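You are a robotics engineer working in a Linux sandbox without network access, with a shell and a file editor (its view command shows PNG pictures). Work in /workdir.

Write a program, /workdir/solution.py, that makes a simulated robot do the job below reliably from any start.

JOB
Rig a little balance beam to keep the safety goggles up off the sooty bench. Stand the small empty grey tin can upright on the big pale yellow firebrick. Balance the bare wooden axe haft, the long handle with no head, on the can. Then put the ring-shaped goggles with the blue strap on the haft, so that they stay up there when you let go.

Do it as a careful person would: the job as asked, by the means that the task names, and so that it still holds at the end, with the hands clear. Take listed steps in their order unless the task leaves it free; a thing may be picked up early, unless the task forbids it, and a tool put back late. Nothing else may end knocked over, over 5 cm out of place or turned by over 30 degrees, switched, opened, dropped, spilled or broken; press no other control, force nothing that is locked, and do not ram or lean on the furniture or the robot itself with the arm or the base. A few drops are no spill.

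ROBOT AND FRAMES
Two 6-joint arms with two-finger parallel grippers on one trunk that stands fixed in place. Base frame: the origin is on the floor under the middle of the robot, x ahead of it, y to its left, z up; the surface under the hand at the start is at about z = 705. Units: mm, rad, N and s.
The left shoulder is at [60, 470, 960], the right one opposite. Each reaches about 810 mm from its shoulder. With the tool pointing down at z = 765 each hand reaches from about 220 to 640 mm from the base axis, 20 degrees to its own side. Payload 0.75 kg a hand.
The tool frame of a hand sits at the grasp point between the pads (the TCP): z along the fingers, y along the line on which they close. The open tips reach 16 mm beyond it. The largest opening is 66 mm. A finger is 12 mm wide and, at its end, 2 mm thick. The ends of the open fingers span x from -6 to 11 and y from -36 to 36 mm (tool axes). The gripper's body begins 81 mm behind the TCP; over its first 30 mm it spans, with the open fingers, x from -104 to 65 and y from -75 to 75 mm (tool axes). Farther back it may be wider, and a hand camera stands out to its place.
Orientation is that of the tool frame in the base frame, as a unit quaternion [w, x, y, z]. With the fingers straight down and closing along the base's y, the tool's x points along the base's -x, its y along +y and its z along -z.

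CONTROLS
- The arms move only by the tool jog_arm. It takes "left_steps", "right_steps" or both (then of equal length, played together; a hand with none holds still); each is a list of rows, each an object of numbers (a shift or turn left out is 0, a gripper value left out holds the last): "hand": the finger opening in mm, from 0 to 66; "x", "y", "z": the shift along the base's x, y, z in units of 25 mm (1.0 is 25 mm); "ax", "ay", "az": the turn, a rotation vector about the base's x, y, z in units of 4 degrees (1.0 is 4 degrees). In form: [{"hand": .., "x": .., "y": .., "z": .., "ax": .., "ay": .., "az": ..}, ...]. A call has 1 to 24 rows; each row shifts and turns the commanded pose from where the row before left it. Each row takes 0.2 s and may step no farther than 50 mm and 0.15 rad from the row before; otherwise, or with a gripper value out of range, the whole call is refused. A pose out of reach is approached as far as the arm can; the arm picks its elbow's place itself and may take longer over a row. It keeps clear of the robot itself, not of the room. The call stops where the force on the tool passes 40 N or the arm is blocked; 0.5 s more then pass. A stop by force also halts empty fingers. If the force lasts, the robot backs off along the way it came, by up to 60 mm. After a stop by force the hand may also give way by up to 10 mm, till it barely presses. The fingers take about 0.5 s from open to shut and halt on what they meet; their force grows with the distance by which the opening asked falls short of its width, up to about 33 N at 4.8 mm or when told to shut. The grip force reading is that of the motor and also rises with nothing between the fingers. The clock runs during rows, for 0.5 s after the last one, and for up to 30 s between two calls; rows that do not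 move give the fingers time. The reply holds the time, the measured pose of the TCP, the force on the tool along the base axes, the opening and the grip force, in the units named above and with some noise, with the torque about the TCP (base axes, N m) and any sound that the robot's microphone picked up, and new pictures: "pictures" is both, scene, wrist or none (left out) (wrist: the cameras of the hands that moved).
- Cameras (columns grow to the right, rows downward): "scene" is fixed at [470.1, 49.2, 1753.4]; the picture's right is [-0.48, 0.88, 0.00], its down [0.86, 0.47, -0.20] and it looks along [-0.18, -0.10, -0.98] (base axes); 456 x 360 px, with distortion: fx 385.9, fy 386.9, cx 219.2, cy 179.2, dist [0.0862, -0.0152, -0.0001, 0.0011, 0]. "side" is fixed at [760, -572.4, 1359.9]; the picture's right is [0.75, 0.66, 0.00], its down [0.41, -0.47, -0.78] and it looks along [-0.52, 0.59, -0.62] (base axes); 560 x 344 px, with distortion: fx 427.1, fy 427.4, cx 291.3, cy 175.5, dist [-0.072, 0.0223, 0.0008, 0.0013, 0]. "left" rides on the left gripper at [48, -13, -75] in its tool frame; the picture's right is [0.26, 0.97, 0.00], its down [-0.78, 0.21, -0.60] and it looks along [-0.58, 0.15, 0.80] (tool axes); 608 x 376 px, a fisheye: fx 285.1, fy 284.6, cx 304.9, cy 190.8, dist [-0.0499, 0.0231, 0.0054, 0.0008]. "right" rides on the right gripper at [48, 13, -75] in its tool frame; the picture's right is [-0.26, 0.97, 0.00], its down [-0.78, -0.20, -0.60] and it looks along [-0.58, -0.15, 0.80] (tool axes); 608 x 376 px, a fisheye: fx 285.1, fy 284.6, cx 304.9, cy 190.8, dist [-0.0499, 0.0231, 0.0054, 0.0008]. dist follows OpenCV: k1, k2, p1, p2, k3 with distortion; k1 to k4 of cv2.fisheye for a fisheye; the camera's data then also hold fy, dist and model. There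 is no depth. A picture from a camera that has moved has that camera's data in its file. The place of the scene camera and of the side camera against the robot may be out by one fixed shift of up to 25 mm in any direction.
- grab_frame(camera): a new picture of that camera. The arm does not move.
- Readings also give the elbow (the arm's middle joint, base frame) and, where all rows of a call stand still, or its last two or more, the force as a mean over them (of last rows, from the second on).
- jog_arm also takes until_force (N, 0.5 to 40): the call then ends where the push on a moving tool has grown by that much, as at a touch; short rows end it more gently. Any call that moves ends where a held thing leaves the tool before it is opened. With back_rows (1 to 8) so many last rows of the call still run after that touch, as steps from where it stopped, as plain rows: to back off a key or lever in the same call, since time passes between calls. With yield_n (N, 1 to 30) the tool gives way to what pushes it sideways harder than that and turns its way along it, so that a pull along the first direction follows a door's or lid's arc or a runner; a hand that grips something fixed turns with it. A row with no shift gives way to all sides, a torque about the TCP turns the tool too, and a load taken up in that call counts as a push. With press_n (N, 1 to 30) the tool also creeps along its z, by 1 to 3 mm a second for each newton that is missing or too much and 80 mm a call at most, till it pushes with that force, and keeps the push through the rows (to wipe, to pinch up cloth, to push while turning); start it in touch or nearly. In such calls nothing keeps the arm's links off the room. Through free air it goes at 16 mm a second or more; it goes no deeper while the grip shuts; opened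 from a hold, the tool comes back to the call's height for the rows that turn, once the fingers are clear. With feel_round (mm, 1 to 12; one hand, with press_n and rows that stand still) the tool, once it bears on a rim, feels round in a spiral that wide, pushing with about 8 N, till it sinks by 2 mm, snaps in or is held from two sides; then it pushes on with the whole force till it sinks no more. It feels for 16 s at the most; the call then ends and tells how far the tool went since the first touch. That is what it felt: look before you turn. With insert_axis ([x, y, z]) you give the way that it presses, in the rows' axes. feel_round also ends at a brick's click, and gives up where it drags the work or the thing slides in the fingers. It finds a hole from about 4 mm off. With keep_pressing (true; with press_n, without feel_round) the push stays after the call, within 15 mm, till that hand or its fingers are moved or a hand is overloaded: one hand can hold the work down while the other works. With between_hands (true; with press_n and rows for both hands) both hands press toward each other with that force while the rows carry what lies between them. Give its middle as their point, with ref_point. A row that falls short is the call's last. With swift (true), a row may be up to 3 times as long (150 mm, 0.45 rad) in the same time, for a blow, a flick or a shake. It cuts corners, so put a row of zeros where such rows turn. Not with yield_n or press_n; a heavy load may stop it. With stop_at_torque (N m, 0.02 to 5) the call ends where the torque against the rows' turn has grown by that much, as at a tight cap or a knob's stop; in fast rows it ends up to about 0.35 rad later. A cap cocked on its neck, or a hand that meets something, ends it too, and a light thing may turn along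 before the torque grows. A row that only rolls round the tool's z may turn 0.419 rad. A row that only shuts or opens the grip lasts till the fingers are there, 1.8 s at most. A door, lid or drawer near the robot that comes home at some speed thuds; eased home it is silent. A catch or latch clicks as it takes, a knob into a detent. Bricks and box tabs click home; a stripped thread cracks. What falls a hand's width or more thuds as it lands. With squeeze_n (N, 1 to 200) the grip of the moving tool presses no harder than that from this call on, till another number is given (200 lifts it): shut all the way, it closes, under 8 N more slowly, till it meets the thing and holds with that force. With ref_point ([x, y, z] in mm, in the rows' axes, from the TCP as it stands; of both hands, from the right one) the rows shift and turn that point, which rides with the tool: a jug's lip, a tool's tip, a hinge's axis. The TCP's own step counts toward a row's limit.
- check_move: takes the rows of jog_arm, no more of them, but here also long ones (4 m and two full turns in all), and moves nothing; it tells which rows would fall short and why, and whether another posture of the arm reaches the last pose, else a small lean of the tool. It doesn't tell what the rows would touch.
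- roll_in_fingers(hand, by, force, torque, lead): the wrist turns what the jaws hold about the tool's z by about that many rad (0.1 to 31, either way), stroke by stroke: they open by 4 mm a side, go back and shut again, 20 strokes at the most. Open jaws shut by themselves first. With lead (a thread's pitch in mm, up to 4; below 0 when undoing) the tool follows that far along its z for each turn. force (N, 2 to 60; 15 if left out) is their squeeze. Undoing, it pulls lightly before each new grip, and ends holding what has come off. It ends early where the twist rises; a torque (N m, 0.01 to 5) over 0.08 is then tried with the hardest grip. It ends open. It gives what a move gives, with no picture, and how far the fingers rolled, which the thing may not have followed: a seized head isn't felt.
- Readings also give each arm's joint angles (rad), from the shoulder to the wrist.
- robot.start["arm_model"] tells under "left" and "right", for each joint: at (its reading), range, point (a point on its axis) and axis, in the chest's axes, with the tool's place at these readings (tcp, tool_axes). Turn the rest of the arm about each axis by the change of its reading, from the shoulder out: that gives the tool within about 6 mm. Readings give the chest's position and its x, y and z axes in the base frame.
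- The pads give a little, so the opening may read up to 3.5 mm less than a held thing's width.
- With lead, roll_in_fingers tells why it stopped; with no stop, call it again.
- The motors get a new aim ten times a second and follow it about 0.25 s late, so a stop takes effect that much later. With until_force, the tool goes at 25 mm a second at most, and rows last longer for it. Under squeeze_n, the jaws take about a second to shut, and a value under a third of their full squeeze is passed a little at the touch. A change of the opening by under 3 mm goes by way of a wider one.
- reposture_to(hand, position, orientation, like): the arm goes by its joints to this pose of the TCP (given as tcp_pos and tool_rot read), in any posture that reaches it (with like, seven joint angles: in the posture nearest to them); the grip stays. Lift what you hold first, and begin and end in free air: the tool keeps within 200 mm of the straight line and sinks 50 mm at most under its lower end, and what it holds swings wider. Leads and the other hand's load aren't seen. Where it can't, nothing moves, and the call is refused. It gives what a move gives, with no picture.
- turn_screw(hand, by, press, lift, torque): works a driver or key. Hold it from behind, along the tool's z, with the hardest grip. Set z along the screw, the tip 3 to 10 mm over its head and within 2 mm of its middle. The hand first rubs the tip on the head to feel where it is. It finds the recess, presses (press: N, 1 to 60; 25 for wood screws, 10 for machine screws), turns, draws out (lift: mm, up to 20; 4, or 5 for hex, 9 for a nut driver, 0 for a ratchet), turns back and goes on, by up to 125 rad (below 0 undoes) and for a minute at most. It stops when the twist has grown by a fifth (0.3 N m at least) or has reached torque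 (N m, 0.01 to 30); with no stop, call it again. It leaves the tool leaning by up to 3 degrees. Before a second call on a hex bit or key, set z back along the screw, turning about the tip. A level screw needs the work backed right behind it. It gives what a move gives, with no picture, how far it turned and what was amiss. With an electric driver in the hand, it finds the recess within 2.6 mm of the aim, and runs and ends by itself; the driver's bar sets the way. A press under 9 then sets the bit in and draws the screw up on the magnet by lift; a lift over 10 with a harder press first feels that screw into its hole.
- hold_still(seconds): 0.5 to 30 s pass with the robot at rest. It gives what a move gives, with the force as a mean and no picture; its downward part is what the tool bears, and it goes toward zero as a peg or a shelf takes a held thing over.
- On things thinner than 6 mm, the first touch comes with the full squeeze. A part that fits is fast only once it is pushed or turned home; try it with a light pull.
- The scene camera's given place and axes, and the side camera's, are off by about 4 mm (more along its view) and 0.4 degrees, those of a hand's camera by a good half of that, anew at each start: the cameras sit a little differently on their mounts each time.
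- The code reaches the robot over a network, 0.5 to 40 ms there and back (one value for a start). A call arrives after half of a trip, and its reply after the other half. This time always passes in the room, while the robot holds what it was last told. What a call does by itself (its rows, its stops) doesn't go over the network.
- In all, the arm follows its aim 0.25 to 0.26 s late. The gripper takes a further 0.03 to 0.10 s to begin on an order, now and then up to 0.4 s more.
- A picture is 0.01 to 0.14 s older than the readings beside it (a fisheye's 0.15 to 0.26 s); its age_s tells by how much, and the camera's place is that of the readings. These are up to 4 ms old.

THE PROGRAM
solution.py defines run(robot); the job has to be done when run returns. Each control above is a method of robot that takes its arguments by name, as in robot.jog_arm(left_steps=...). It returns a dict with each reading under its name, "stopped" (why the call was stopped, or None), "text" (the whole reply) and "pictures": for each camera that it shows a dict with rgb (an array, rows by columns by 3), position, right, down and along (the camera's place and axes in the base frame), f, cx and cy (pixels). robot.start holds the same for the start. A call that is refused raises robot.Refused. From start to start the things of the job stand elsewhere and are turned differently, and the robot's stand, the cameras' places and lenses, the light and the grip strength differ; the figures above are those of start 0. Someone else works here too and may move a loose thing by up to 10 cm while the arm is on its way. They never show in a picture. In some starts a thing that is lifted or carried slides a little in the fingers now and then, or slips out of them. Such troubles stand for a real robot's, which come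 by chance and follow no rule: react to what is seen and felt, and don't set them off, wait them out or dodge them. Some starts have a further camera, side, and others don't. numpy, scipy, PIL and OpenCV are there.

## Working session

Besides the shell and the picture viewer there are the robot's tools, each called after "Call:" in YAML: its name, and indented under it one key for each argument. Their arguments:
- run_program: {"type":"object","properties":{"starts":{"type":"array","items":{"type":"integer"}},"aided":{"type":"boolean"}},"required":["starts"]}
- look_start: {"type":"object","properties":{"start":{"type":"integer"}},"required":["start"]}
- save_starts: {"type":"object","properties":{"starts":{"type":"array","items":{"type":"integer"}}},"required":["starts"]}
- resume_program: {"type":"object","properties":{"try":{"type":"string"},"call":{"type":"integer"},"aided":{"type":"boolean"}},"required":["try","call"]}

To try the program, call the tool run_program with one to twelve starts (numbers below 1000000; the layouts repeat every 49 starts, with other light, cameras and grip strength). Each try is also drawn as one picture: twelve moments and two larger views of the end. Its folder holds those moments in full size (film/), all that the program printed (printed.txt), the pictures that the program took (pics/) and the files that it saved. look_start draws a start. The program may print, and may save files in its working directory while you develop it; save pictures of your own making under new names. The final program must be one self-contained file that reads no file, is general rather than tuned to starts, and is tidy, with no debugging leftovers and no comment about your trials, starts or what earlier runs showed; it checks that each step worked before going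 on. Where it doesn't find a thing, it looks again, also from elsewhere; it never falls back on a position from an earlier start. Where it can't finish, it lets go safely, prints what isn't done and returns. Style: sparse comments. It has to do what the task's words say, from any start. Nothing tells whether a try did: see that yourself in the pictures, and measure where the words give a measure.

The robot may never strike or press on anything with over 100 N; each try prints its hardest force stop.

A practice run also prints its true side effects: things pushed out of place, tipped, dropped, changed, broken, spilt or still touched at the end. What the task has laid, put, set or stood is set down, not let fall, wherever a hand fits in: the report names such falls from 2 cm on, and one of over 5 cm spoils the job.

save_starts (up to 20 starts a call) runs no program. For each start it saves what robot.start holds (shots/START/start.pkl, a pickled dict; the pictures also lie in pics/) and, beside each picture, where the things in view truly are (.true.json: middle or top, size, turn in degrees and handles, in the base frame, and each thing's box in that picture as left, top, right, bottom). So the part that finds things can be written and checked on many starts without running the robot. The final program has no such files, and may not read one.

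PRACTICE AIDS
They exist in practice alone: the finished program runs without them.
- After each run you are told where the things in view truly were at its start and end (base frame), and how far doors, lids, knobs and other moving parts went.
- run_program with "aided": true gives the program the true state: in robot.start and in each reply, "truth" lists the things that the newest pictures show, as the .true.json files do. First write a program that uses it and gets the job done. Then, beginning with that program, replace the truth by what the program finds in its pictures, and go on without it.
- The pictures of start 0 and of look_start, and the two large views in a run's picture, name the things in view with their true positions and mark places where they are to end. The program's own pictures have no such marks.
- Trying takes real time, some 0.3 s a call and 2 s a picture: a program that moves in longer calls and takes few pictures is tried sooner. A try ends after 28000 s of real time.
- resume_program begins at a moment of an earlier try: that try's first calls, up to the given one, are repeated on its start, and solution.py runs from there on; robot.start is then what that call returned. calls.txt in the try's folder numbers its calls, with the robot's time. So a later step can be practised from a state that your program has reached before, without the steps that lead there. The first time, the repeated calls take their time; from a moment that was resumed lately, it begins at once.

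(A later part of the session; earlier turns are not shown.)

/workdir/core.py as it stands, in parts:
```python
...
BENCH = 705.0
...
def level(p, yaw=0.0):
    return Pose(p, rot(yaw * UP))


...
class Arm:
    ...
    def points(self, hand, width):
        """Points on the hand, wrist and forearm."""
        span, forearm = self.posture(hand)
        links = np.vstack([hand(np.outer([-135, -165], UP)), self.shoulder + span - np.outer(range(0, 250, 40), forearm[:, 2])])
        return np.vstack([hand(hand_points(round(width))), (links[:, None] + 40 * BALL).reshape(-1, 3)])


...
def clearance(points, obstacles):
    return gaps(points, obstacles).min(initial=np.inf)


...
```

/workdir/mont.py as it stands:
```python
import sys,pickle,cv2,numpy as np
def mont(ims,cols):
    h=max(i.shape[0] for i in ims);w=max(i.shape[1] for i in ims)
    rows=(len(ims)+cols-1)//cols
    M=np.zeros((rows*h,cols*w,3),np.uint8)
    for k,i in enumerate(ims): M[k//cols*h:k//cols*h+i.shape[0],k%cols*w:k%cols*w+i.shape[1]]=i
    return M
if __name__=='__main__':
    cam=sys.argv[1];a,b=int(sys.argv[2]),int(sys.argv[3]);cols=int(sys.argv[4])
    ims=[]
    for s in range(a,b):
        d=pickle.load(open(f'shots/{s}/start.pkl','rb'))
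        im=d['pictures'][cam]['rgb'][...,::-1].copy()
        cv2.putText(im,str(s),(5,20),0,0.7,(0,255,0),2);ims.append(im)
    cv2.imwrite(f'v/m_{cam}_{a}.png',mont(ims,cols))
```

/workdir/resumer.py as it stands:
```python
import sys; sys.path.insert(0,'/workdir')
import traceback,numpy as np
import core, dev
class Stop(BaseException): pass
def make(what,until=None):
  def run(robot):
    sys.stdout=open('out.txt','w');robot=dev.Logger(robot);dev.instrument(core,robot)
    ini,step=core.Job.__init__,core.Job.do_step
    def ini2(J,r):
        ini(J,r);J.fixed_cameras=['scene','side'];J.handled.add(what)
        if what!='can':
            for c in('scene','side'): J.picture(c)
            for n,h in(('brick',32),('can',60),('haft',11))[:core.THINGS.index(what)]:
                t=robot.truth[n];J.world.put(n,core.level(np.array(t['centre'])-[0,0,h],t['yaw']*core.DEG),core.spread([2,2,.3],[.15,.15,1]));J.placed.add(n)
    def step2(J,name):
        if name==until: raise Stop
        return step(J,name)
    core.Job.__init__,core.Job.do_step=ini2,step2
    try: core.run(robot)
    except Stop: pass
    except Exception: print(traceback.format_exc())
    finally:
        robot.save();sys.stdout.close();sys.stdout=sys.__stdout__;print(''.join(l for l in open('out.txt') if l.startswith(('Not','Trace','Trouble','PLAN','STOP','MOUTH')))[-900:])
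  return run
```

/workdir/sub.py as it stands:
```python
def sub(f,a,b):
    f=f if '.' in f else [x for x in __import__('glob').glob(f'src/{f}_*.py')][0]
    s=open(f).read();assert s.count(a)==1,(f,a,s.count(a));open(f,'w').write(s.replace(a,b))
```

View /workdir/runs/030_start43/film.png

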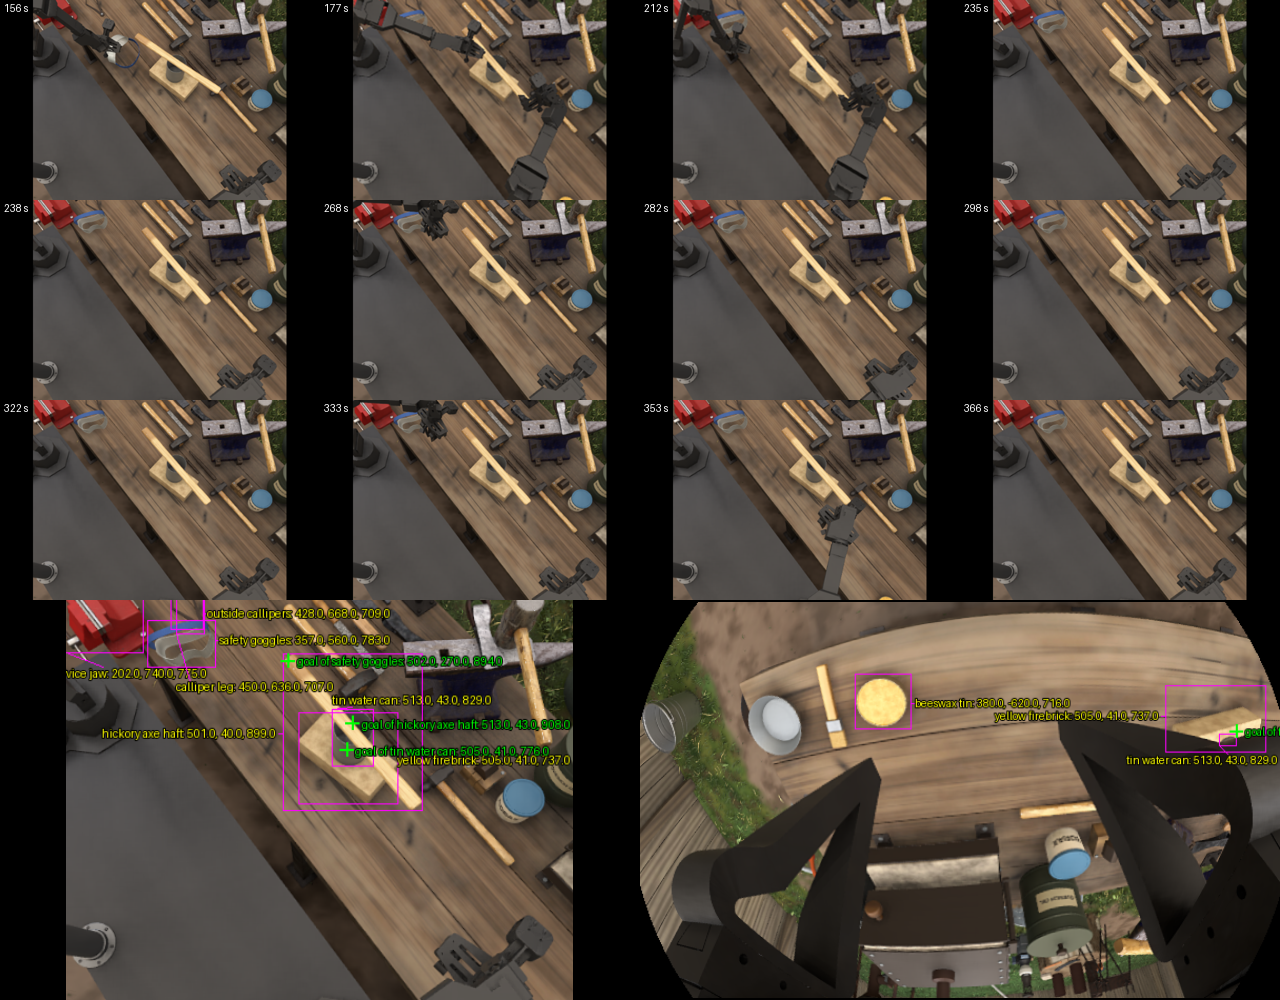

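```bash
cd /workdir; sed -i "s/J.handled.add(what)/J.handled.update(core.THINGS[1:] if every else [what])/; s/def make(what,until=None)/def make(what,until=None,every=False)/" resumer.py; cat > solution.py <<'E'
import sys; sys.path.insert(0,'/workdir')
import resumer
run=resumer.make('haft',every=True)
E
```

```text
(no output)
```

Call:
resume_program:
  try: "028_start43"
  call: 166
  aided: true

```text
start 43: the program ran to its end; ended at 676 s after 265 calls; force stops 4, the hardest at 50 N; side effects: none; picture: runs/031_start43/film.png
truly, at the start (base frame, mm): tin water can middle [493.0, -215.0, 765.0], turned 55.0 degrees; yellow firebrick middle [505.0, 41.0, 737.0], turned 102.0 degrees; hickory axe haft middle [318.0, -112.0, 716.0], turned -91.0 degrees; safety goggles middle [387.0, 310.0, 742.0], turned -149.0 degrees; ball-pein hammer middle [650.0, -267.0, 717.0], turned 90.0 degrees; centre punch middle [635.0, 50.0, 711.0], turned 0.0 degrees; round hot punch middle [680.0, 15.0, 714.0], turned 0.0 degrees; bottom fuller middle [750.0, -200.0, 749.0], turned -90.0 degrees; lid middle [755.0, -310.0, 781.0], turned -90.0 degrees
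truly, at the end (base frame, mm): tin water can middle [513.0, 43.0, 829.0], turned 108.0 degrees; yellow firebrick middle [505.0, 41.0, 737.0], turned 102.0 degrees; hickory axe haft middle [512.0, 44.0, 899.0], turned -83.0 degrees; safety goggles middle [513.0, 24.0, 937.0], turned -171.0 degrees; beeswax tin middle [380.0, -620.0, 716.0], turned -90.0 degrees; vice jaw middle [202.0, 740.0, 775.0], slid to 0.0 (shut 0.0, open 80.0); outside callipers middle [428.0, 668.0, 709.0], turned 90.0 degrees; calliper leg middle [450.0, 636.0, 707.0], turned to 0.0 degrees (shut 0.0, open 60.0)
truly, parts that move: vice jaw slides from 0 (shut) to 80 (open) mm: 0 at the start, 0 to 0 on the way, 0 at the end; vice screw bar turns from 0 (shut) to 200 (open) degrees: 0 at the start, 0 to 0 on the way, 0 at the end; calliper leg turns from 0 (shut) to 60 (open) degrees: 0 at the start, 0 to 0 on the way, 0 at the end; bench grinder switch turns from -7 (shut) to 7 (open) degrees: -7 at the start, -7 to -7 on the way, -7 at the end; bench grinder wheels turns from 0 (shut) to 180 (open) degrees: 0 at the start, 0 to 0 on the way, 0 at the end
500. 350. 705.]120 left lean 20 at [80. 12. 36.] op 40 7s
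STOP stopped in row 9 (left hand): the force on the tool passed its limit at 40 N (the readings are from after the stop); the commanded pose is now the measured one
STOP stopped in row 3 (left hand): the force on the tool passed its limit at 48 N (the readings are from after the stop); the commanded pose is now the measured one
STOP stopped in row 4 (left hand): the force on the tool passed its limit at 44 N (the readings are from after the stop); the commanded pose is now the measured one
Trouble: left arm held up
PLAN goggles c13.0 ASIDE[400. 350. 705.]120 left lean 55 at [-80.  12.  36.] op 40 8s
PLAN haft c6.2 1.7 left lean 40 at [ 0.   0.  20.9] op 56 7s
PLAN goggles c0.8 1.57 left lean 30 at [  0. -59.  60.] op 66 0s
Trouble: goggles slipped out of the fingers
PLAN goggles c2.0 1.57 left lean 30 at [  0. -59.  60.] op 66 0s
```

```bash
cd /workdir; cut -c1-160 runs/031_start43/out.txt | grep -v -E '^ *[0-9]+   (scene|side)' | head -90
```

```text
  2 == survey
  3 l n4 to [ 300  480 1080] miss [-0.4  1.6  3. ] [ 0.3 -0.9 -0.1] F[-10   1 -10] w27.1 play[ 6 20  8  8  6  8]
  6   left  b9:1.00 c38:0.97   b[0 0 0] c[0 0 0]t0/0
  7   right b0:0.00 c0:0.00   b[0 0 0] c[0 0 0]t0/0
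  7 == find haft
SEARCH  11 haft: True  b[0 0 0] c[0 0 0]t0/0 h[0 1 2]t0/5 ([501.0, 40.0, 899.0], 5) 21s
 11 == find goggles
SEARCH  15 goggles: True  b[0 0 0] c[0 0 0]t0/0 h[0 1 2]t0/5 g[-2  0  4]t88/88 ([357.0, 560.0, 783.0], 88) 12s
 18   left  b9:1.00 c31:0.95 h0:0.00 g172:0.85   b[0 0 0] c[1 0 0]t0/0 h[0 0 2]t0/5 g[-2  0  2]t88/88
 19   right b0:0.00 c0:0.00 h0:0.00 g0:0.00   b[0 0 0] c[1 0 0]t0/0 h[0 0 2]t0/5 g[-2  0  2]t88/88
PLAN goggles c11.3 ASIDE[500. 350. 705.]120 left lean 20 at [80. 12. 36.] op 40 9s
 19 == pick_up goggles
 19 == fingers left 40
       width 40.1
 21 l n16 to [317 682 809] miss [ 3.9 -2.1  4. ] [-0.4 -0.5 -0.2] F[-11 -14   6] w40.1 play[ 6 20  8  8  6  8]
 22   left  b0:0.00 c0:0.00 h0:0.00 g160:0.75   b[-1  0  0] c[0 0 0]t0/0 h[-1  1  2]t0/5 g[-5  0  2]t88/88
 25 l n8 to [296 634 789] miss [-10.8  -6.  -15. ] [-2.8  2.4  0.8] F[22 22  9] w40.1 play[ 6 20  8  8  6  8]
STOP stopped in row 4 (left hand): the force on the tool passed its limit at 50 N (the readings are from after the stop); the commanded pose is now the measured
 26 l n3 to [296 634 789] miss [-11.1  -5.6 -14.9] [-3.   2.2  0.7] F[2 1 0] w40.1 play[ 6 20  8  8  6  8]
 27 l n3 to [296 634 789] miss [-10.3  -6.  -15.4] [-2.6  2.4  0.8] F[19  9 27] w40.1 play[ 6 20  8  8  6  8]
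Trouble: left arm held up
 28 l n6 to [314 660 838] miss [12.6  4.6 12.2] [ 2.3 -2.6 -0.9] F[-4 -7 -3] w40.1 play[ 6 20  8  8  6  8]
 29 l n4 to [301 655 881] miss [-1.1  1.3  4.8] [ 1.  -0.2 -0.4] F[11 11 -9] w40.1 play[ 6 20  8  8  6  8]
 29 == survey
 30 l n17 to [ 300  480 1080] miss [-3.3 -3.1 -3.8] [-0.8  1.2  1.3] F[ 3  2 -5] w40.1 play[ 6 20  8  8  6  8]
 33   left  b9:0.92 c18:0.94 h0:0.00 g205:0.88   b[-1  0  0] c[0 0 0]t0/0 h[-1  0  2]t0/5 g[-5  0  2]t88/88
 34   right b0:0.00 c0:0.00 h0:0.00 g0:0.00   b[-1  0  0] c[0 0 0]t0/0 h[-1  0  2]t0/5 g[-5  0  2]t88/88
PLAN goggles c11.2 ASIDE[500. 350. 705.]120 left lean 20 at [80. 12. 36.] op 40 7s
 34 == pick_up goggles
 34 == fingers left 40
       width 40.1
 36 l n18 to [313 681 809] miss [1.3 5.  3.5] [ 0.6 -2.6 -1.2] F[ -8 -16  14] w40.1 play[ 6 20  8  8  6  8]
 37   left  b0:0.00 c0:0.00 h0:0.00 g163:0.73   b[-1  0  0] c[0 0 0]t0/0 h[-1  0  2]t0/5 g[-5  0  2]t88/88
STOP stopped in row 9 (left hand): the force on the tool passed its limit at 40 N (the readings are from after the stop); the commanded pose is now the measured
 40 l n7 to [295 633 789] miss [-10.5 -13.  -18. ] [-3.2  4.   0.6] F[ -8 -11   3] w40.1 play[ 6 20  8  8  6  8]
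 41 l n7 to [295 633 789] miss [-12.3 -10.  -14.9] [-3.5  1.9 -0.4] F[16 15 30] w39.7 play[ 6 20  8  8  6  8]
STOP stopped in row 3 (left hand): the force on the tool passed its limit at 48 N (the readings are from after the stop); the commanded pose is now the measured
 42 l n3 to [295 633 789] miss [-12.3  -9.2 -15.6] [-3.5  1.9 -0.1] F[0 0 0] w39.7 play[ 6 20  8  8  6  8]
STOP stopped in row 4 (left hand): the force on the tool passed its limit at 44 N (the readings are from after the stop); the commanded pose is now the measured
 43 l n3 to [295 633 789] miss [-12.2  -9.3 -15.5] [-3.6  1.8 -0. ] F[ 2  1 -1] w40.1 play[ 6 20  8  8  6  8]
Trouble: left arm held up
 44 l n6 to [314 663 838] miss [ 2.7 -1.   3.5] [ 0.1 -0.9  0.3] F[-2 -3 -8] w40.2 play[ 6 20  8  8  6  8]
 45 l n4 to [312 664 890] miss [-2.8 -1.1 -0.6] [ 0.4  0.3 -1. ] F[-2 -3 -8] w40.2 play[ 6 20  8  8  6  8]
 45 == survey
 46 l n16 to [ 300  480 1080] miss [-3.3 -2.7 -5.3] [-0.9  1.3  1.1] F[ 3  2 -4] w40.2 play[ 6 20  8  8  6  8]
 49   left  b9:0.91 c39:1.00   b[-3 -1 -1] c[-1  0  1]t0/0
 50   right b0:0.00 c0:0.00   b[-3 -1 -1] c[-1  0  1]t0/0
 50 == find haft
SEARCH  54 haft: True  b[-3 -1 -1] c[-1  0  1]t0/0 h[-3  0  1]t0/5 ([501.0, 40.0, 899.0], 5) 20s
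 54 == find goggles
SEARCH  58 goggles: False  ([357.0, 560.0, 783.0], 88) 13s
 59 l n3 to [ 330  480 1030] miss [0.5 1.2 4. ] [-0.  -0.8 -0.1] F[-12   1  -4] w40.2 play[ 6 20  8  8  6  8]
SEARCH  63 goggles: False  ([357.0, 560.0, 783.0], 88) 13s
 64 l n8 to [ 330  260 1030] miss [3.8 1.8 3.8] [-0.6 -0.5 -0.5] F[-11   9  -7] w40.2 play[ 6 20  8  8  6  8]
SEARCH  68 goggles: True  b[-3 -1 -1] c[-1  0  1]t0/0 h[-3  0  1]t0/5 g[-2 -4 -1]t89/88 ([357.0, 560.0, 783.0], 88) 17s
 69 l n9 to [ 300  480 1080] miss [-1.8 -3.2 -7. ] [0.8 0.9 0.6] F[ 1 -2 -9] w40.2 play[ 6 20  8  8  6  8]
 72   left  b8:1.00 c26:0.99 h0:0.00 g207:0.88   b[-1 -4 -1] c[ 1 -3  1]t0/0 h[-1 -3  1]t0/5 g[-2 -4  1]t88/88
 73   right b0:0.00 c0:0.00 h0:0.00 g0:0.00   b[-1 -4 -1] c[ 1 -3  1]t0/0 h[-1 -3  1]t0/5 g[-2 -4  1]t88/88
PLAN goggles c13.0 ASIDE[400. 350. 705.]120 left lean 55 at [-80.  12.  36.] op 40 8s
 73 == pick_up goggles
 73 == fingers left 40
       width 40.2
 75 l n14 to [437 589 882] miss [ 2.2  3.2 11.3] [ 0.5 -1.2 -0.9] F[-14  -8   3] w40.2 play[ 6 20  8  8  6  8]
 76   left  b0:0.00 c0:0.00 h0:0.00 g254:0.78   b[-4 -2 -1] c[-2 -2  1]t0/0 h[-4 -1  1]t0/5 g[-5 -2  1]t88/88
 79 l n6 to [431 560 836] miss [-1.1  0.1 -1.6] [0.3 0.2 1. ] F[3 3 6] w40.2 play[ 6 20  8  8  6  8]
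 80 l n1 to [431 560 836] miss [-0.9 -1.2  0.3] [-0.2 -0.3 -1. ] F[14  6 -7] w40.2 play[ 6 20  8  7  4  6]
 81 l n1 to [431 560 836] miss [1.4 0.9 0.5] [-0.3 -0.   0.9] F[13  9 -7] w40.2 play[ 4 20  8  7  4  4]
 82 l n1 to [431 560 836] miss [ 0.  -1.8 -0.7] [ 0.   0.2 -0.1] F[-8 -5 -2] w40.2 play[ 3 20  8  7  4  5]
 83 l n1 to [431 560 836] miss [ 1.8 -0.6  0.7] [-0.1 -0.3 -0.3] F[8 4 0] w40.2 play[ 4 20  8  7  3  4]
 84 l n1 to [431 560 836] miss [ 1.2  0.6 -0.2] [ 0.1 -0.1  0.4] F[-15  -7   2] w40.2 play[ 4 21  9  7  2  3]
 85   left  b0:0.00 c0:0.00 h0:0.00 g268:0.75   b[-5 -1 -1] c[-3 -1  1]t0/0 h[-4 -1  1]t0/5 g[-5 -1  2]t88/88
 86 l n6 to [419 525 813] miss [ 2.3  0.9 -3.3] [-0.  -0.1  0.1] F[15  8 -7] w40.2 play[ 4 21  9  7  2  3]
 87 l n1 to [419 525 813] miss [-1.3 -1.2  3.2] [-0.5  0.  -0.2] F[-13  -4   5] w40.2 play[ 4 18  7  8  2  4]
 88 l n1 to [419 525 813] miss [0.5 1.2 0.3] [ 0.2 -0.1 -0.1] F[12  5 -9] w40.2 play[ 4 18  6  7  2  4]
 89   left  b0:0.00 c0:0.00 h0:0.00 g198:0.76   b[-4 -1 -1] c[-3 -1  1]t0/0 h[-4 -1  1]t0/5 g[-5 -1  2]t88/88
 90 l n1 to [419 525 813] miss [ 1.1 -0.2  0.7] [-0.1 -0.3  0.2] F[ -1  -2 -10] w40.2 play[ 4 18  6  5  2  4]
 90 == grasp goggles left 3 25
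 90 == fingers left 0
       width 4.3
 92   left  b0:0.00 c0:0.00 h0:0.00 g157:0.88   b[-3 -2 -1] c[-2 -2  1]t0/0 h[-3 -1  1]t0/5 g*[-4 -1  2]t87/87
 93 l n5 to [418 527 838] miss [-0.9  0.3  0.6] [ 0.5 -0.2  0.1] F[ -1  -2 -11] w4.3 play[ 4 18  6  5  2  4]
 94   left  b0:0.00 c0:0.00 h0:0.00 g157:0.89   b[-3 -2 -1] c[-2 -2  1]t0/0 h[-3 -1  1]t0/5 g*[-3 -1  2]t88/88
 96 == carry goggles left
 97 l n2 to [419 527 863] miss [-0.2 -0.9  1. ] [-0.3  0.2 -0.2] F[ -2  -1 -10] w4.3 play[ 4 18  6  5  2  4]
 98   left  b0:0.00 c0:0.00 h0:0.00 g159:0.88   b[-4 -2 -1] c[-2 -1  1]t0/0 h[-3 -1  1]t0/5 g*[-3 -1  2]t87/87
100 l n31 to [428 276 863] miss [-2.1 -2.4 -1. ] [-1.3 -0.3  0.8] F[-6 10  4] w4.1 play[ 4 18  6  5  2  4]
101   left  b0:0.00 c0:0.00 h0:0.00 g156:0.86   b[-4 -2 -1] c[-2 -1  1]t0/0 h[-3 -1  1]t0/5 g*[-4 -6 -4]t4/5
102 l n6 to [428 276 776] miss [ 0.6  0.4 -1.3] [-0.3  0.2  0. ] F[-6  9  6] w4.1 play[ 4 18  6  5  2  4]
103   left  b12:0.67 c0:0.00 h0:0.00 g155:0.86   b[-4 -1 -1] c[-2 -1  1]t0/0 h[-3 -1  1]t0/5 g*[-3 -6 -4]t4/4
105 == set_down goggles left
```

View /workdir/runs/031_start43/film.png

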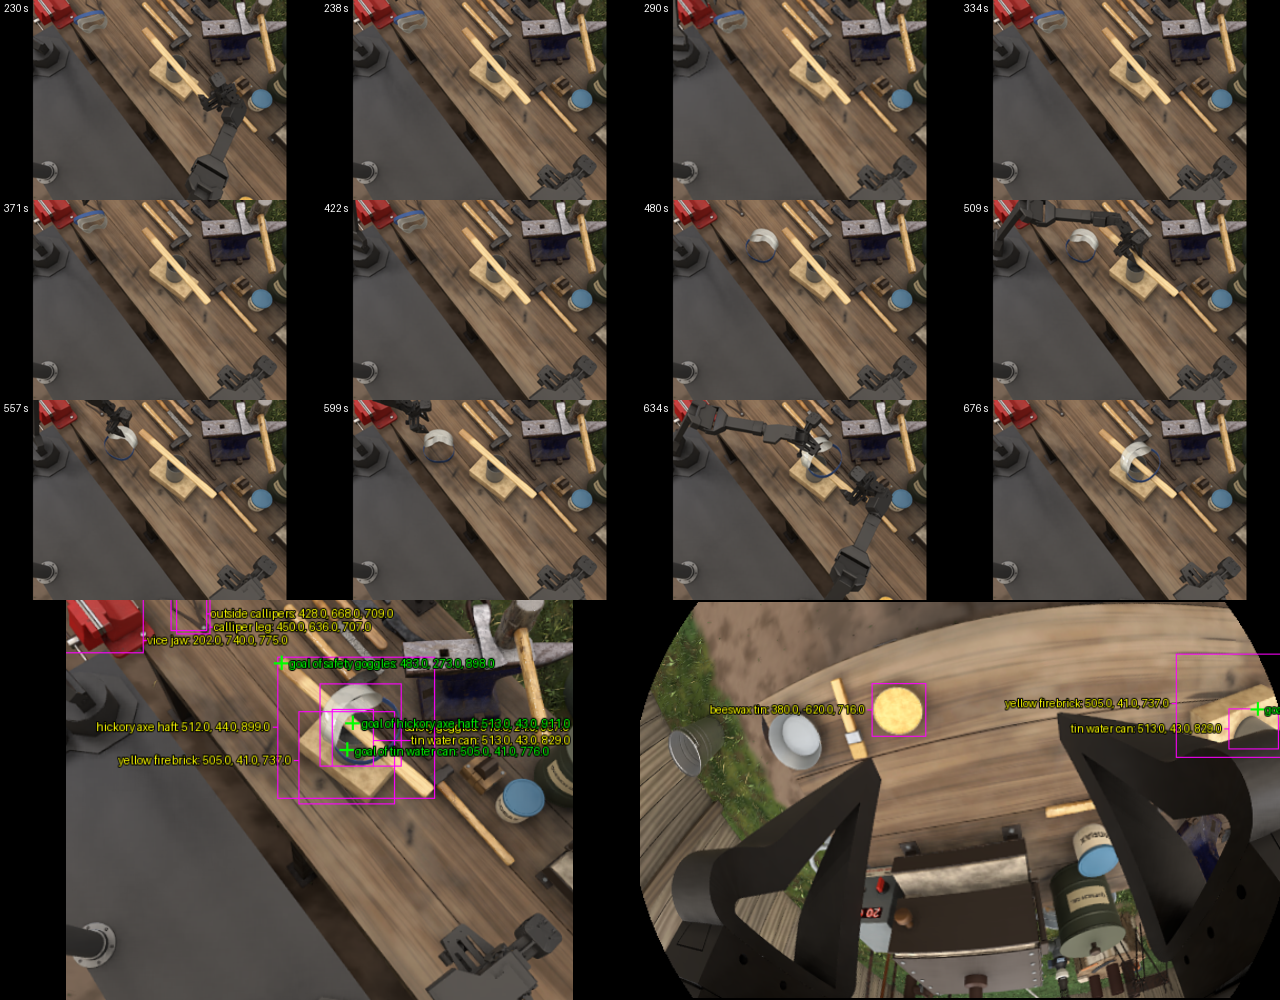

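```bash
cd /workdir; export OMP_NUM_THREADS=1 OPENBLAS_NUM_THREADS=1; python - <<'E'
from sub import sub
sub('e',"""'tools': [(0, 300, 900, 0, 40)], 'anvil': [(0, 200, 900, 0, 230)]}""","""'tools': [(0, 300, 900, 0, 40)], 'anvil': [(0, 200, 900, 0, 230)], 'vice': [(0, 150, 140, 0, 130)]}""")
sub('e',"trunk=level([15, 0, BENCH]),\n","trunk=level([15, 0, BENCH]), vice=level([250, 760, BENCH]),\n")
sub('f',"if points[:, 2].min() < BENCH:","if clearance(points, {fixture: poses[fixture] for fixture in ('bench', 'vice')}) < 0:")
E
sh build.sh; grep -n "without(poses" src/f_plan.py; python t10.py 0,8,26,47,48; python mock.py 8,43,30; python -m pyflakes core.py 2>&1 | head; cp core.py solution.py; cp core.py runs/core_032.py
```

```text
58:def without(poses, *names):
149:                    after = without(poses, 'goggles') if name == 'can' else poses
157:        others = without(poses, name, 'bench')
171:            unhindered = self.direct(name, without(poses, thing))
 0|c r -56 l25 o42 c5 rm 173  69|g l ASIDE[500 350]60 l 0 o66 c6 rm 152  93|h l  98 l40 o56 c4 rm 104  66|g l  90 l30 o66 c2 rm  61  61 9s
 8|c r  56 l55 o42 c5 rm  78  54|g l ASIDE[500 450]0 l 0 o40 c6 rm 157 161|h l 135 l20 o56 c1 rm 125  72|g l  90 l 0 o66 c0 rm 159  66 8s
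26|c r  28 l55 o42 c7 rm 194  58|g l ASIDE[400 350]-150 l 0 o66 c6 rm 196 153|h l  98 l40 o56 c4 rm  52  88|g l  90 l20 o66 c1 rm  67  69 6s
47|c r   0 l45 o42 c8 rm 109  60|h l ASIDE[330   0]90 l15 o56 c11 rm 169 106|h r  53 l45 o56 c7 rm 121  56|g l -90 l50 o66 c4 rm 137  73 12s
48|c r -28 l45 o42 c4 rm  95  67|h l 135 l25 o56 c4 rm  77  64|g l  90 l25 o66 c3 rm 184  36 4s
8 2 2 |c r l55 o42 2 4 2 |g l l0 o40 2 2 2 |h l l20 o56 2 -1/4 2 |g l l0 o66 2 4 2 2 W2 180 2 2 rows 696 18s
43 2 2 |c r l45 o42 2 4 2 |h l l35 o56 4 4 2 |g l l30 o66 2 -7/4 2 2 W2 180 2 2 rows 506 8s
30 2 2 |c r l5 o42 2 4 2 |h r l15 o56 2 4 2 |g l l55 o66 -7/4 4 2 2 W2 180 2 2 rows 500 11s
python3.13: No module named pyflakes
```

Call:
run_program:
  starts: [100,101,102,103,104,105,106,107,108,109,110,111]

```text
start 100: the program ran to its end; ended at 300 s after 229 calls; force stops 0; side effects: none; picture: runs/032_start100/film.png
truly, at the start (base frame, mm): tin water can middle [493.0, -365.0, 765.0], turned 70.0 degrees; yellow firebrick middle [427.0, 95.0, 737.0], turned 6.0 degrees; hickory axe haft middle [371.0, -230.0, 716.0], turned -90.0 degrees; safety goggles middle [390.0, 283.0, 742.0], turned 24.0 degrees; centre punch middle [635.0, 50.0, 711.0], turned 0.0 degrees; lid middle [755.0, -310.0, 781.0], turned -90.0 degrees; forge door middle [735.0, -600.0, 887.0], turned to 0.0 degrees (shut 0.0, open 100.0); beeswax tin middle [380.0, -620.0, 716.0], turned -90.0 degrees; cross-pein hammer middle [665.0, 340.0, 721.0], turned -90.0 degrees
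truly, at the end (base frame, mm): tin water can middle [400.0, 94.0, 829.0], turned 88.0 degrees; yellow firebrick middle [427.0, 95.0, 737.0], turned 6.0 degrees; hickory axe haft middle [399.0, 93.0, 899.0], turned -120.0 degrees; safety goggles middle [390.0, 77.0, 937.0], turned 151.0 degrees; beeswax tin middle [380.0, -620.0, 716.0], turned -90.0 degrees; vice jaw middle [202.0, 740.0, 775.0], slid to 0.0 (shut 0.0, open 80.0); outside callipers middle [428.0, 668.0, 709.0], turned 90.0 degrees; calliper leg middle [450.0, 636.0, 707.0], turned to 0.0 degrees (shut 0.0, open 60.0)
truly, parts that move: forge door turns from 0 (shut) to 100 (open) degrees: 0 at the start, 0 to 0 on the way, 0 at the end; vice jaw slides from 0 (shut) to 80 (open) mm: 0 at the start, 0 to 0 on the way, 0 at the end; calliper leg turns from 0 (shut) to 60 (open) degrees: 0 at the start, 0 to 0 on the way, 0 at the end; vice screw bar turns from 0 (shut) to 200 (open) degrees: 0 at the start, 0 to 0 on the way, 0 at the end

start 101: the program ran to its end; ended at 287 s after 225 calls; force stops 0; side effects: none; picture: runs/032_start101/film.png
truly, at the start (base frame, mm): tin water can middle [493.0, -383.0, 765.0], turned 116.0 degrees; yellow firebrick middle [494.0, 28.0, 737.0], turned 90.0 degrees; hickory axe haft middle [291.0, 313.0, 716.0], turned 94.0 degrees; safety goggles middle [510.0, 295.0, 742.0], turned -2.0 degrees; cross-pein hammer middle [665.0, 340.0, 721.0], turned -90.0 degrees; centre punch middle [635.0, 50.0, 711.0], turned 0.0 degrees; ball-pein hammer middle [650.0, -267.0, 717.0], turned 90.0 degrees; round hot punch middle [680.0, 15.0, 714.0], turned 0.0 degrees
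truly, at the end (base frame, mm): tin water can middle [495.0, 56.0, 829.0], turned 102.0 degrees; yellow firebrick middle [494.0, 28.0, 737.0], turned 90.0 degrees; hickory axe haft middle [495.0, 57.0, 899.0], turned -45.0 degrees; safety goggles middle [509.0, 45.0, 937.0], turned -135.0 degrees; beeswax tin middle [380.0, -620.0, 716.0], turned -90.0 degrees; vice jaw middle [202.0, 740.0, 775.0], slid to 0.0 (shut 0.0, open 80.0); outside callipers middle [428.0, 669.0, 709.0], turned 90.0 degrees; calliper leg middle [450.0, 636.0, 707.0], turned to 0.0 degrees (shut 0.0, open 60.0)
truly, parts that move: vice jaw slides from 0 (shut) to 80 (open) mm: 0 at the start, 0 to 0 on the way, 0 at the end; calliper leg turns from 0 (shut) to 60 (open) degrees: 0 at the start, 0 to 0 on the way, 0 at the end; forge door turns from 0 (shut) to 100 (open) degrees: 0 at the start, 0 to 0 on the way, 0 at the end; forge gas knob turns from 0 (shut) to 90 (open) degrees: 0 at the start, 0 to 0 on the way, 0 at the end

start 102: the program ran to its end; ended at 339 s after 257 calls; force stops 0; side effects: none; picture: runs/032_start102/film.png
truly, at the start (base frame, mm): tin water can middle [488.0, -281.0, 765.0], turned 83.0 degrees; yellow firebrick middle [503.0, -92.0, 737.0], turned 102.0 degrees; hickory axe haft middle [339.0, -289.0, 716.0], turned -83.0 degrees; safety goggles middle [429.0, 181.0, 742.0], turned 88.0 degrees; centre punch middle [635.0, 0.0, 711.0], turned 0.0 degrees; cross-pein hammer middle [665.0, 290.0, 721.0], turned -90.0 degrees; round hot punch middle [680.0, -35.0, 714.0], turned 0.0 degrees
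truly, at the end (base frame, mm): tin water can middle [499.0, -64.0, 829.0], turned 159.0 degrees; yellow firebrick middle [503.0, -92.0, 737.0], turned 102.0 degrees; hickory axe haft middle [498.0, -64.0, 899.0], turned -120.0 degrees; safety goggles middle [490.0, -80.0, 937.0], turned 150.0 degrees; vice jaw middle [202.0, 690.0, 775.0], slid to 0.0 (shut 0.0, open 80.0); beeswax tin middle [380.0, -670.0, 716.0], turned -90.0 degrees; outside callipers middle [428.0, 619.0, 709.0], turned 90.0 degrees; calliper leg middle [450.0, 586.0, 707.0], turned to 0.0 degrees (shut 0.0, open 60.0); vice screw bar middle [127.0, 690.0, 751.0], turned to 0.0 degrees (shut 0.0, open 200.0)
truly, parts that move: vice jaw slides from 0 (shut) to 80 (open) mm: 0 at the start, 0 to 0 on the way, 0 at the end; calliper leg turns from 0 (shut) to 60 (open) degrees: 0 at the start, 0 to 0 on the way, 0 at the end; vice screw bar turns from 0 (shut) to 200 (open) degrees: 0 at the start, 0 to 0 on the way, 0 at the end
Trouble: haft slipped out of the fingers
Trouble: goggles slipped out of the fingers

start 103: the program ran to its end; ended at 345 s after 247 calls; force stops 0; side effects: none; picture: runs/032_start103/film.png
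truly, at the start (base frame, mm): tin water can middle [509.0, -300.0, 765.0], turned 93.0 degrees; yellow firebrick middle [497.0, -59.0, 737.0], turned 84.0 degrees; hickory axe haft middle [325.0, 197.0, 716.0], turned 84.0 degrees; safety goggles middle [483.0, 297.0, 742.0], turned -87.0 degrees; ball-pein hammer middle [650.0, -267.0, 717.0], turned 90.0 degrees
truly, at the end (base frame, mm): tin water can middle [503.0, -1.0, 829.0], turned 14.0 degrees; yellow firebrick middle [497.0, -59.0, 737.0], turned 84.0 degrees; hickory axe haft middle [500.0, -3.0, 899.0], turned -127.0 degrees; safety goggles middle [490.0, -16.0, 937.0], turned 144.0 degrees; beeswax tin middle [380.0, -620.0, 716.0], turned -90.0 degrees; vice jaw middle [202.0, 740.0, 775.0], slid to 0.0 (shut 0.0, open 80.0); outside callipers middle [428.0, 668.0, 709.0], turned 90.0 degrees; calliper leg middle [450.0, 636.0, 707.0], turned to 0.0 degrees (shut 0.0, open 60.0)
truly, parts that move: vice jaw slides from 0 (shut) to 80 (open) mm: 0 at the start, 0 to 0 on the way, 0 at the end; calliper leg turns from 0 (shut) to 60 (open) degrees: 0 at the start, 0 to 0 on the way, 0 at the end; forge door turns from 0 (shut) to 100 (open) degrees: 0 at the start, 0 to 0 on the way, 0 at the end
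Trouble: goggles moved

start 104: the program ran to its end; ended at 246 s after 209 calls; force stops 0; side effects: none; picture: runs/032_start104/film.png
truly, at the start (base frame, mm): tin water can middle [504.0, -344.0, 765.0], turned -103.0 degrees; yellow firebrick middle [550.0, 0.0, 737.0], turned -90.0 degrees; hickory axe haft middle [421.0, -230.0, 716.0], turned -90.0 degrees; safety goggles middle [529.0, 350.0, 742.0], turned -142.0 degrees
truly, at the end (base frame, mm): tin water can middle [550.0, -28.0, 829.0], turned -116.0 degrees; yellow firebrick middle [550.0, 0.0, 737.0], turned -90.0 degrees; hickory axe haft middle [549.0, -31.0, 899.0], turned -122.0 degrees; safety goggles middle [541.0, -43.0, 937.0], turned 148.0 degrees; beeswax tin middle [430.0, -620.0, 716.0], turned -90.0 degrees; vice jaw middle [252.0, 740.0, 775.0], slid to 0.0 (shut 0.0, open 80.0)
truly, parts that move: vice jaw slides from 0 (shut) to 80 (open) mm: 0 at the start, 0 to 0 on the way, 0 at the end; vice screw bar turns from 0 (shut) to 200 (open) degrees: 0 at the start, 0 to 0 on the way, 0 at the end; forge door turns from 0 (shut) to 100 (open) degrees: 0 at the start, 0 to 0 on the way, 0 at the end; calliper leg turns from 0 (shut) to 60 (open) degrees: 0 at the start, 0 to 0 on the way, 0 at the end

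start 105: the program ran to its end; ended at 331 s after 244 calls; force stops 0; side effects: none; picture: runs/032_start105/film.png
truly, at the start (base frame, mm): tin water can middle [474.0, -337.0, 765.0], turned -2.0 degrees; yellow firebrick middle [494.0, -61.0, 737.0], turned 95.0 degrees; hickory axe haft middle [310.0, -235.0, 716.0], turned -90.0 degrees; safety goggles middle [481.0, 223.0, 742.0], turned -62.0 degrees; centre punch middle [635.0, 50.0, 711.0], turned 0.0 degrees; round hot punch middle [680.0, 15.0, 714.0], turned 0.0 degrees; ball-pein hammer middle [650.0, -267.0, 717.0], turned 90.0 degrees; cross-pein hammer middle [665.0, 340.0, 721.0], turned -90.0 degrees; beeswax tin middle [380.0, -620.0, 716.0], turned -90.0 degrees; lid middle [755.0, -310.0, 781.0], turned -90.0 degrees; forge door middle [735.0, -600.0, 887.0], turned to 0.0 degrees (shut 0.0, open 100.0)
truly, at the end (base frame, mm): tin water can middle [494.0, -62.0, 829.0], turned 30.0 degrees; yellow firebrick middle [494.0, -61.0, 737.0], turned 95.0 degrees; hickory axe haft middle [493.0, -62.0, 899.0], turned -121.0 degrees; safety goggles middle [486.0, -79.0, 937.0], turned 150.0 degrees; beeswax tin middle [380.0, -620.0, 716.0], turned -90.0 degrees; vice jaw middle [202.0, 740.0, 775.0], slid to 0.0 (shut 0.0, open 80.0); outside callipers middle [428.0, 668.0, 709.0], turned 90.0 degrees; wax brush middle [372.0, -716.0, 711.0], turned -5.0 degrees
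truly, parts that move: forge door turns from 0 (shut) to 100 (open) degrees: 0 at the start, 0 to 0 on the way, 0 at the end; vice jaw slides from 0 (shut) to 80 (open) mm: 0 at the start, 0 to 0 on the way, 0 at the end; calliper leg turns from 0 (shut) to 60 (open) degrees: 0 at the start, 0 to 0 on the way, 0 at the end
Trouble: can moved

start 106: the program ran to its end; ended at 317 s after 246 calls; force stops 0; side effects: none; picture: runs/032_start106/film.png
truly, at the start (base frame, mm): tin water can middle [505.0, -168.0, 765.0], turned -59.0 degrees; yellow firebrick middle [507.0, 142.0, 737.0], turned -97.0 degrees; hickory axe haft middle [341.0, 326.0, 716.0], turned 93.0 degrees; safety goggles middle [482.0, 360.0, 742.0], turned 3.0 degrees; ball-pein hammer middle [650.0, -217.0, 717.0], turned 90.0 degrees; centre punch middle [635.0, 100.0, 711.0], turned 0.0 degrees; round hot punch middle [680.0, 65.0, 714.0], turned 0.0 degrees
truly, at the end (base frame, mm): tin water can middle [499.0, 88.0, 829.0], turned -120.0 degrees; yellow firebrick middle [507.0, 142.0, 737.0], turned -97.0 degrees; hickory axe haft middle [499.0, 87.0, 899.0], turned -67.0 degrees; safety goggles middle [508.0, 74.0, 937.0], turned -156.0 degrees; beeswax tin middle [380.0, -570.0, 716.0], turned -90.0 degrees; wax brush middle [372.0, -666.0, 711.0], turned -5.0 degrees; vice jaw middle [202.0, 790.0, 775.0], slid to 0.0 (shut 0.0, open 80.0)
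truly, parts that move: vice jaw slides from 0 (shut) to 80 (open) mm: 0 at the start, 0 to 0 on the way, 0 at the end; forge door turns from 0 (shut) to 100 (open) degrees: 0 at the start, 0 to 0 on the way, 0 at the end; calliper leg turns from 0 (shut) to 60 (open) degrees: 0 at the start, 0 to 0 on the way, 0 at the end; bench grinder switch turns from -7 (shut) to 7 (open) degrees: -7 at the start, -7 to -7 on the way, -7 at the end

start 107: the program ran to its end; ended at 413 s after 311 calls; force stops 0; side effects: none; picture: runs/032_start107/film.png
truly, at the start (base frame, mm): tin water can middle [436.0, -363.0, 765.0], turned -137.0 degrees; yellow firebrick middle [518.0, -18.0, 737.0], turned -93.0 degrees; hickory axe haft middle [372.0, 251.0, 716.0], turned 91.0 degrees; safety goggles middle [502.0, 241.0, 742.0], turned -8.0 degrees; centre punch middle [635.0, 50.0, 711.0], turned 0.0 degrees
truly, at the end (base frame, mm): tin water can middle [521.0, 9.0, 829.0], turned -179.0 degrees; yellow firebrick middle [518.0, -18.0, 737.0], turned -93.0 degrees; hickory axe haft middle [521.0, 8.0, 899.0], turned -76.0 degrees; safety goggles middle [526.0, -5.0, 937.0], turned -165.0 degrees; beeswax tin middle [380.0, -620.0, 716.0], turned -90.0 degrees; vice jaw middle [202.0, 740.0, 775.0], slid to 0.0 (shut 0.0, open 80.0); outside callipers middle [428.0, 668.0, 709.0], turned 90.0 degrees; calliper leg middle [450.0, 636.0, 707.0], turned to 0.0 degrees (shut 0.0, open 60.0)
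truly, parts that move: vice jaw slides from 0 (shut) to 80 (open) mm: 0 at the start, 0 to 0 on the way, 0 at the end; calliper leg turns from 0 (shut) to 60 (open) degrees: 0 at the start, 0 to 0 on the way, 0 at the end; forge door turns from 0 (shut) to 100 (open) degrees: 0 at the start, 0 to 0 on the way, 0 at the end; bench grinder switch turns from -7 (shut) to 7 (open) degrees: -7 at the start, -7 to -7 on the way, -7 at the end; bench grinder wheels turns from 0 (shut) to 180 (open) degrees: 0 at the start, 0 to 0 on the way, 0 at the end
Trouble: goggles slipped out of the fingers

start 108: the program ran to its end; ended at 356 s after 258 calls; force stops 0; side effects: none; picture: runs/032_start108/film.png
truly, at the start (base frame, mm): tin water can middle [514.0, -345.0, 765.0], turned 136.0 degrees; yellow firebrick middle [459.0, 19.0, 737.0], turned 177.0 degrees; hickory axe haft middle [338.0, -338.0, 716.0], turned -107.0 degrees; safety goggles middle [410.0, 229.0, 742.0], turned 33.0 degrees; centre punch middle [635.0, 50.0, 711.0], turned 0.0 degrees; round hot punch middle [680.0, 15.0, 714.0], turned 0.0 degrees
truly, at the end (base frame, mm): tin water can middle [430.0, 21.0, 829.0], turned -92.0 degrees; yellow firebrick middle [459.0, 19.0, 737.0], turned 177.0 degrees; hickory axe haft middle [431.0, 21.0, 899.0], turned 52.0 degrees; safety goggles middle [422.0, 6.0, 937.0], turned 143.0 degrees; beeswax tin middle [380.0, -620.0, 716.0], turned -90.0 degrees; vice jaw middle [202.0, 740.0, 775.0], slid to 0.0 (shut 0.0, open 80.0); outside callipers middle [428.0, 668.0, 709.0], turned 90.0 degrees; calliper leg middle [450.0, 636.0, 707.0], turned to 0.0 degrees (shut 0.0, open 60.0)
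truly, parts that move: vice jaw slides from 0 (shut) to 80 (open) mm: 0 at the start, 0 to 0 on the way, 0 at the end; calliper leg turns from 0 (shut) to 60 (open) degrees: 0 at the start, 0 to 0 on the way, 0 at the end; forge door turns from 0 (shut) to 100 (open) degrees: 0 at the start, 0 to 0 on the way, 0 at the end
Trouble: goggles moved

start 109: the program ran to its end; ended at 259 s after 223 calls; force stops 0; side effects: none; picture: runs/032_start109/film.png
truly, at the start (base frame, mm): tin water can middle [514.0, -149.0, 765.0], turned -179.0 degrees; yellow firebrick middle [512.0, 52.0, 737.0], turned -98.0 degrees; hickory axe haft middle [340.0, -215.0, 716.0], turned -102.0 degrees; safety goggles middle [401.0, 339.0, 742.0], turned 60.0 degrees; centre punch middle [635.0, 100.0, 711.0], turned 0.0 degrees; round hot punch middle [680.0, 65.0, 714.0], turned 0.0 degrees; cross-pein hammer middle [665.0, 390.0, 721.0], turned -90.0 degrees; ball-pein hammer middle [650.0, -217.0, 717.0], turned 90.0 degrees
truly, at the end (base frame, mm): tin water can middle [504.0, -4.0, 829.0], turned -138.0 degrees; yellow firebrick middle [512.0, 52.0, 737.0], turned -98.0 degrees; hickory axe haft middle [504.0, -5.0, 899.0], turned -129.0 degrees; safety goggles middle [491.0, -20.0, 937.0], turned 141.0 degrees; beeswax tin middle [380.0, -570.0, 716.0], turned -90.0 degrees; wax brush middle [372.0, -666.0, 711.0], turned -5.0 degrees
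truly, parts that move: forge door turns from 0 (shut) to 100 (open) degrees: 0 at the start, 0 to 0 on the way, 0 at the end; calliper leg turns from 0 (shut) to 60 (open) degrees: 0 at the start, 0 to 0 on the way, 0 at the end

start 110: the program ran to its end; ended at 231 s after 186 calls; force stops 0; side effects: none; picture: runs/032_start110/film.png
truly, at the start (base frame, mm): tin water can middle [558.0, -235.0, 765.0], turned 85.0 degrees; yellow firebrick middle [553.0, -37.0, 737.0], turned 92.0 degrees; hickory axe haft middle [454.0, -271.0, 716.0], turned -88.0 degrees; safety goggles middle [455.0, 221.0, 742.0], turned 115.0 degrees; ball-pein hammer middle [700.0, -317.0, 717.0], turned 90.0 degrees
truly, at the end (base frame, mm): tin water can middle [555.0, -33.0, 829.0], turned 32.0 degrees; yellow firebrick middle [553.0, -37.0, 737.0], turned 92.0 degrees; hickory axe haft middle [556.0, -31.0, 899.0], turned -128.0 degrees; safety goggles middle [542.0, -45.0, 937.0], turned 143.0 degrees; vice jaw middle [252.0, 690.0, 775.0], slid to 0.0 (shut 0.0, open 80.0); vice screw bar middle [177.0, 690.0, 751.0], turned to 0.0 degrees (shut 0.0, open 200.0); beeswax tin middle [430.0, -670.0, 716.0], turned -90.0 degrees; outside callipers middle [478.0, 618.0, 709.0], turned 90.0 degrees
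truly, parts that move: vice jaw slides from 0 (shut) to 80 (open) mm: 0 at the start, 0 to 0 on the way, 0 at the end; vice screw bar turns from 0 (shut) to 200 (open) degrees: 0 at the start, 0 to 0 on the way, 0 at the end; calliper leg turns from 0 (shut) to 60 (open) degrees: 0 at the start, 0 to 0 on the way, 0 at the end; forge door turns from 0 (shut) to 100 (open) degrees: 0 at the start, 0 to 0 on the way, 0 at the end

start 111: the program ran to its end; ended at 223 s after 182 calls; force stops 0; side effects: none; picture: runs/032_start111/film.png
truly, at the start (base frame, mm): tin water can middle [433.0, -245.0, 765.0], turned 83.0 degrees; yellow firebrick middle [463.0, 8.0, 737.0], turned 92.0 degrees; hickory axe haft middle [329.0, 176.0, 716.0], turned 99.0 degrees; safety goggles middle [498.0, 226.0, 742.0], turned -91.0 degrees; centre punch middle [635.0, 50.0, 711.0], turned 0.0 degrees; cross-pein hammer middle [665.0, 340.0, 721.0], turned -90.0 degrees; ball-pein hammer middle [650.0, -267.0, 717.0], turned 90.0 degrees
truly, at the end (base frame, mm): tin water can middle [463.0, 36.0, 829.0], turned 4.0 degrees; yellow firebrick middle [463.0, 8.0, 737.0], turned 92.0 degrees; hickory axe haft middle [462.0, 35.0, 899.0], turned 136.0 degrees; safety goggles middle [474.0, 24.0, 937.0], turned -134.0 degrees; beeswax tin middle [380.0, -620.0, 716.0], turned -90.0 degrees; vice jaw middle [202.0, 740.0, 775.0], slid to 0.0 (shut 0.0, open 80.0); outside callipers middle [428.0, 668.0, 709.0], turned 90.0 degrees; calliper leg middle [450.0, 636.0, 707.0], turned to 0.0 degrees (shut 0.0, open 60.0)
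truly, parts that move: vice jaw slides from 0 (shut) to 80 (open) mm: 0 at the start, 0 to 0 on the way, 0 at the end; calliper leg turns from 0 (shut) to 60 (open) degrees: 0 at the start, 0 to 0 on the way, 0 at the end; forge door turns from 0 (shut) to 100 (open) degrees: 0 at the start, 0 to 0 on the way, 0 at the end
```

```bash
cd /workdir; ls runs/032_start100 runs/032_start100/film; cat > ends.py <<'E'
import glob,sys,cv2,numpy as np
from mont import mont
ims=[]
for d in sorted(glob.glob(f'runs/{sys.argv[1]}_*')):
    fs=sorted(glob.glob(d+'/pics/*_side.png')) or sorted(glob.glob(d+'/pics/*_scene.png'))
    im=cv2.imread(fs[-1]);h,w=im.shape[:2];im=cv2.resize(im[h//6:h,w//7:w*6//7],(480,340),interpolation=cv2.INTER_CUBIC)
    cv2.putText(im,d.split('_')[-1],(5,20),0,0.7,(0,255,255),2);ims.append(im)
cv2.imwrite('v/a.png',mont(ims,4))
E
python ends.py 032; for d in runs/032*; do echo $d $(ls $d/pics/*_side.png 2>/dev/null| wc -l); done
```

```text
runs/032_start100:
calls.txt
film
film.png
pics
printed.txt
solution.py

runs/032_start100/film:
00_0s.png
01_10s.png
02_24s.png
03_56s.png
04_77s.png
05_100s.png
06_132s.png
07_161s.png
08_181s.png
09_237s.png
10_263s.png
11_300s.png
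runs/032_start100 23
runs/032_start101 19
runs/032_start102 29
runs/032_start103 26
runs/032_start104 19
runs/032_start105 25
runs/032_start106 23
runs/032_start107 30
runs/032_start108 26
runs/032_start109 19
runs/032_start110 19
runs/032_start111 19
```

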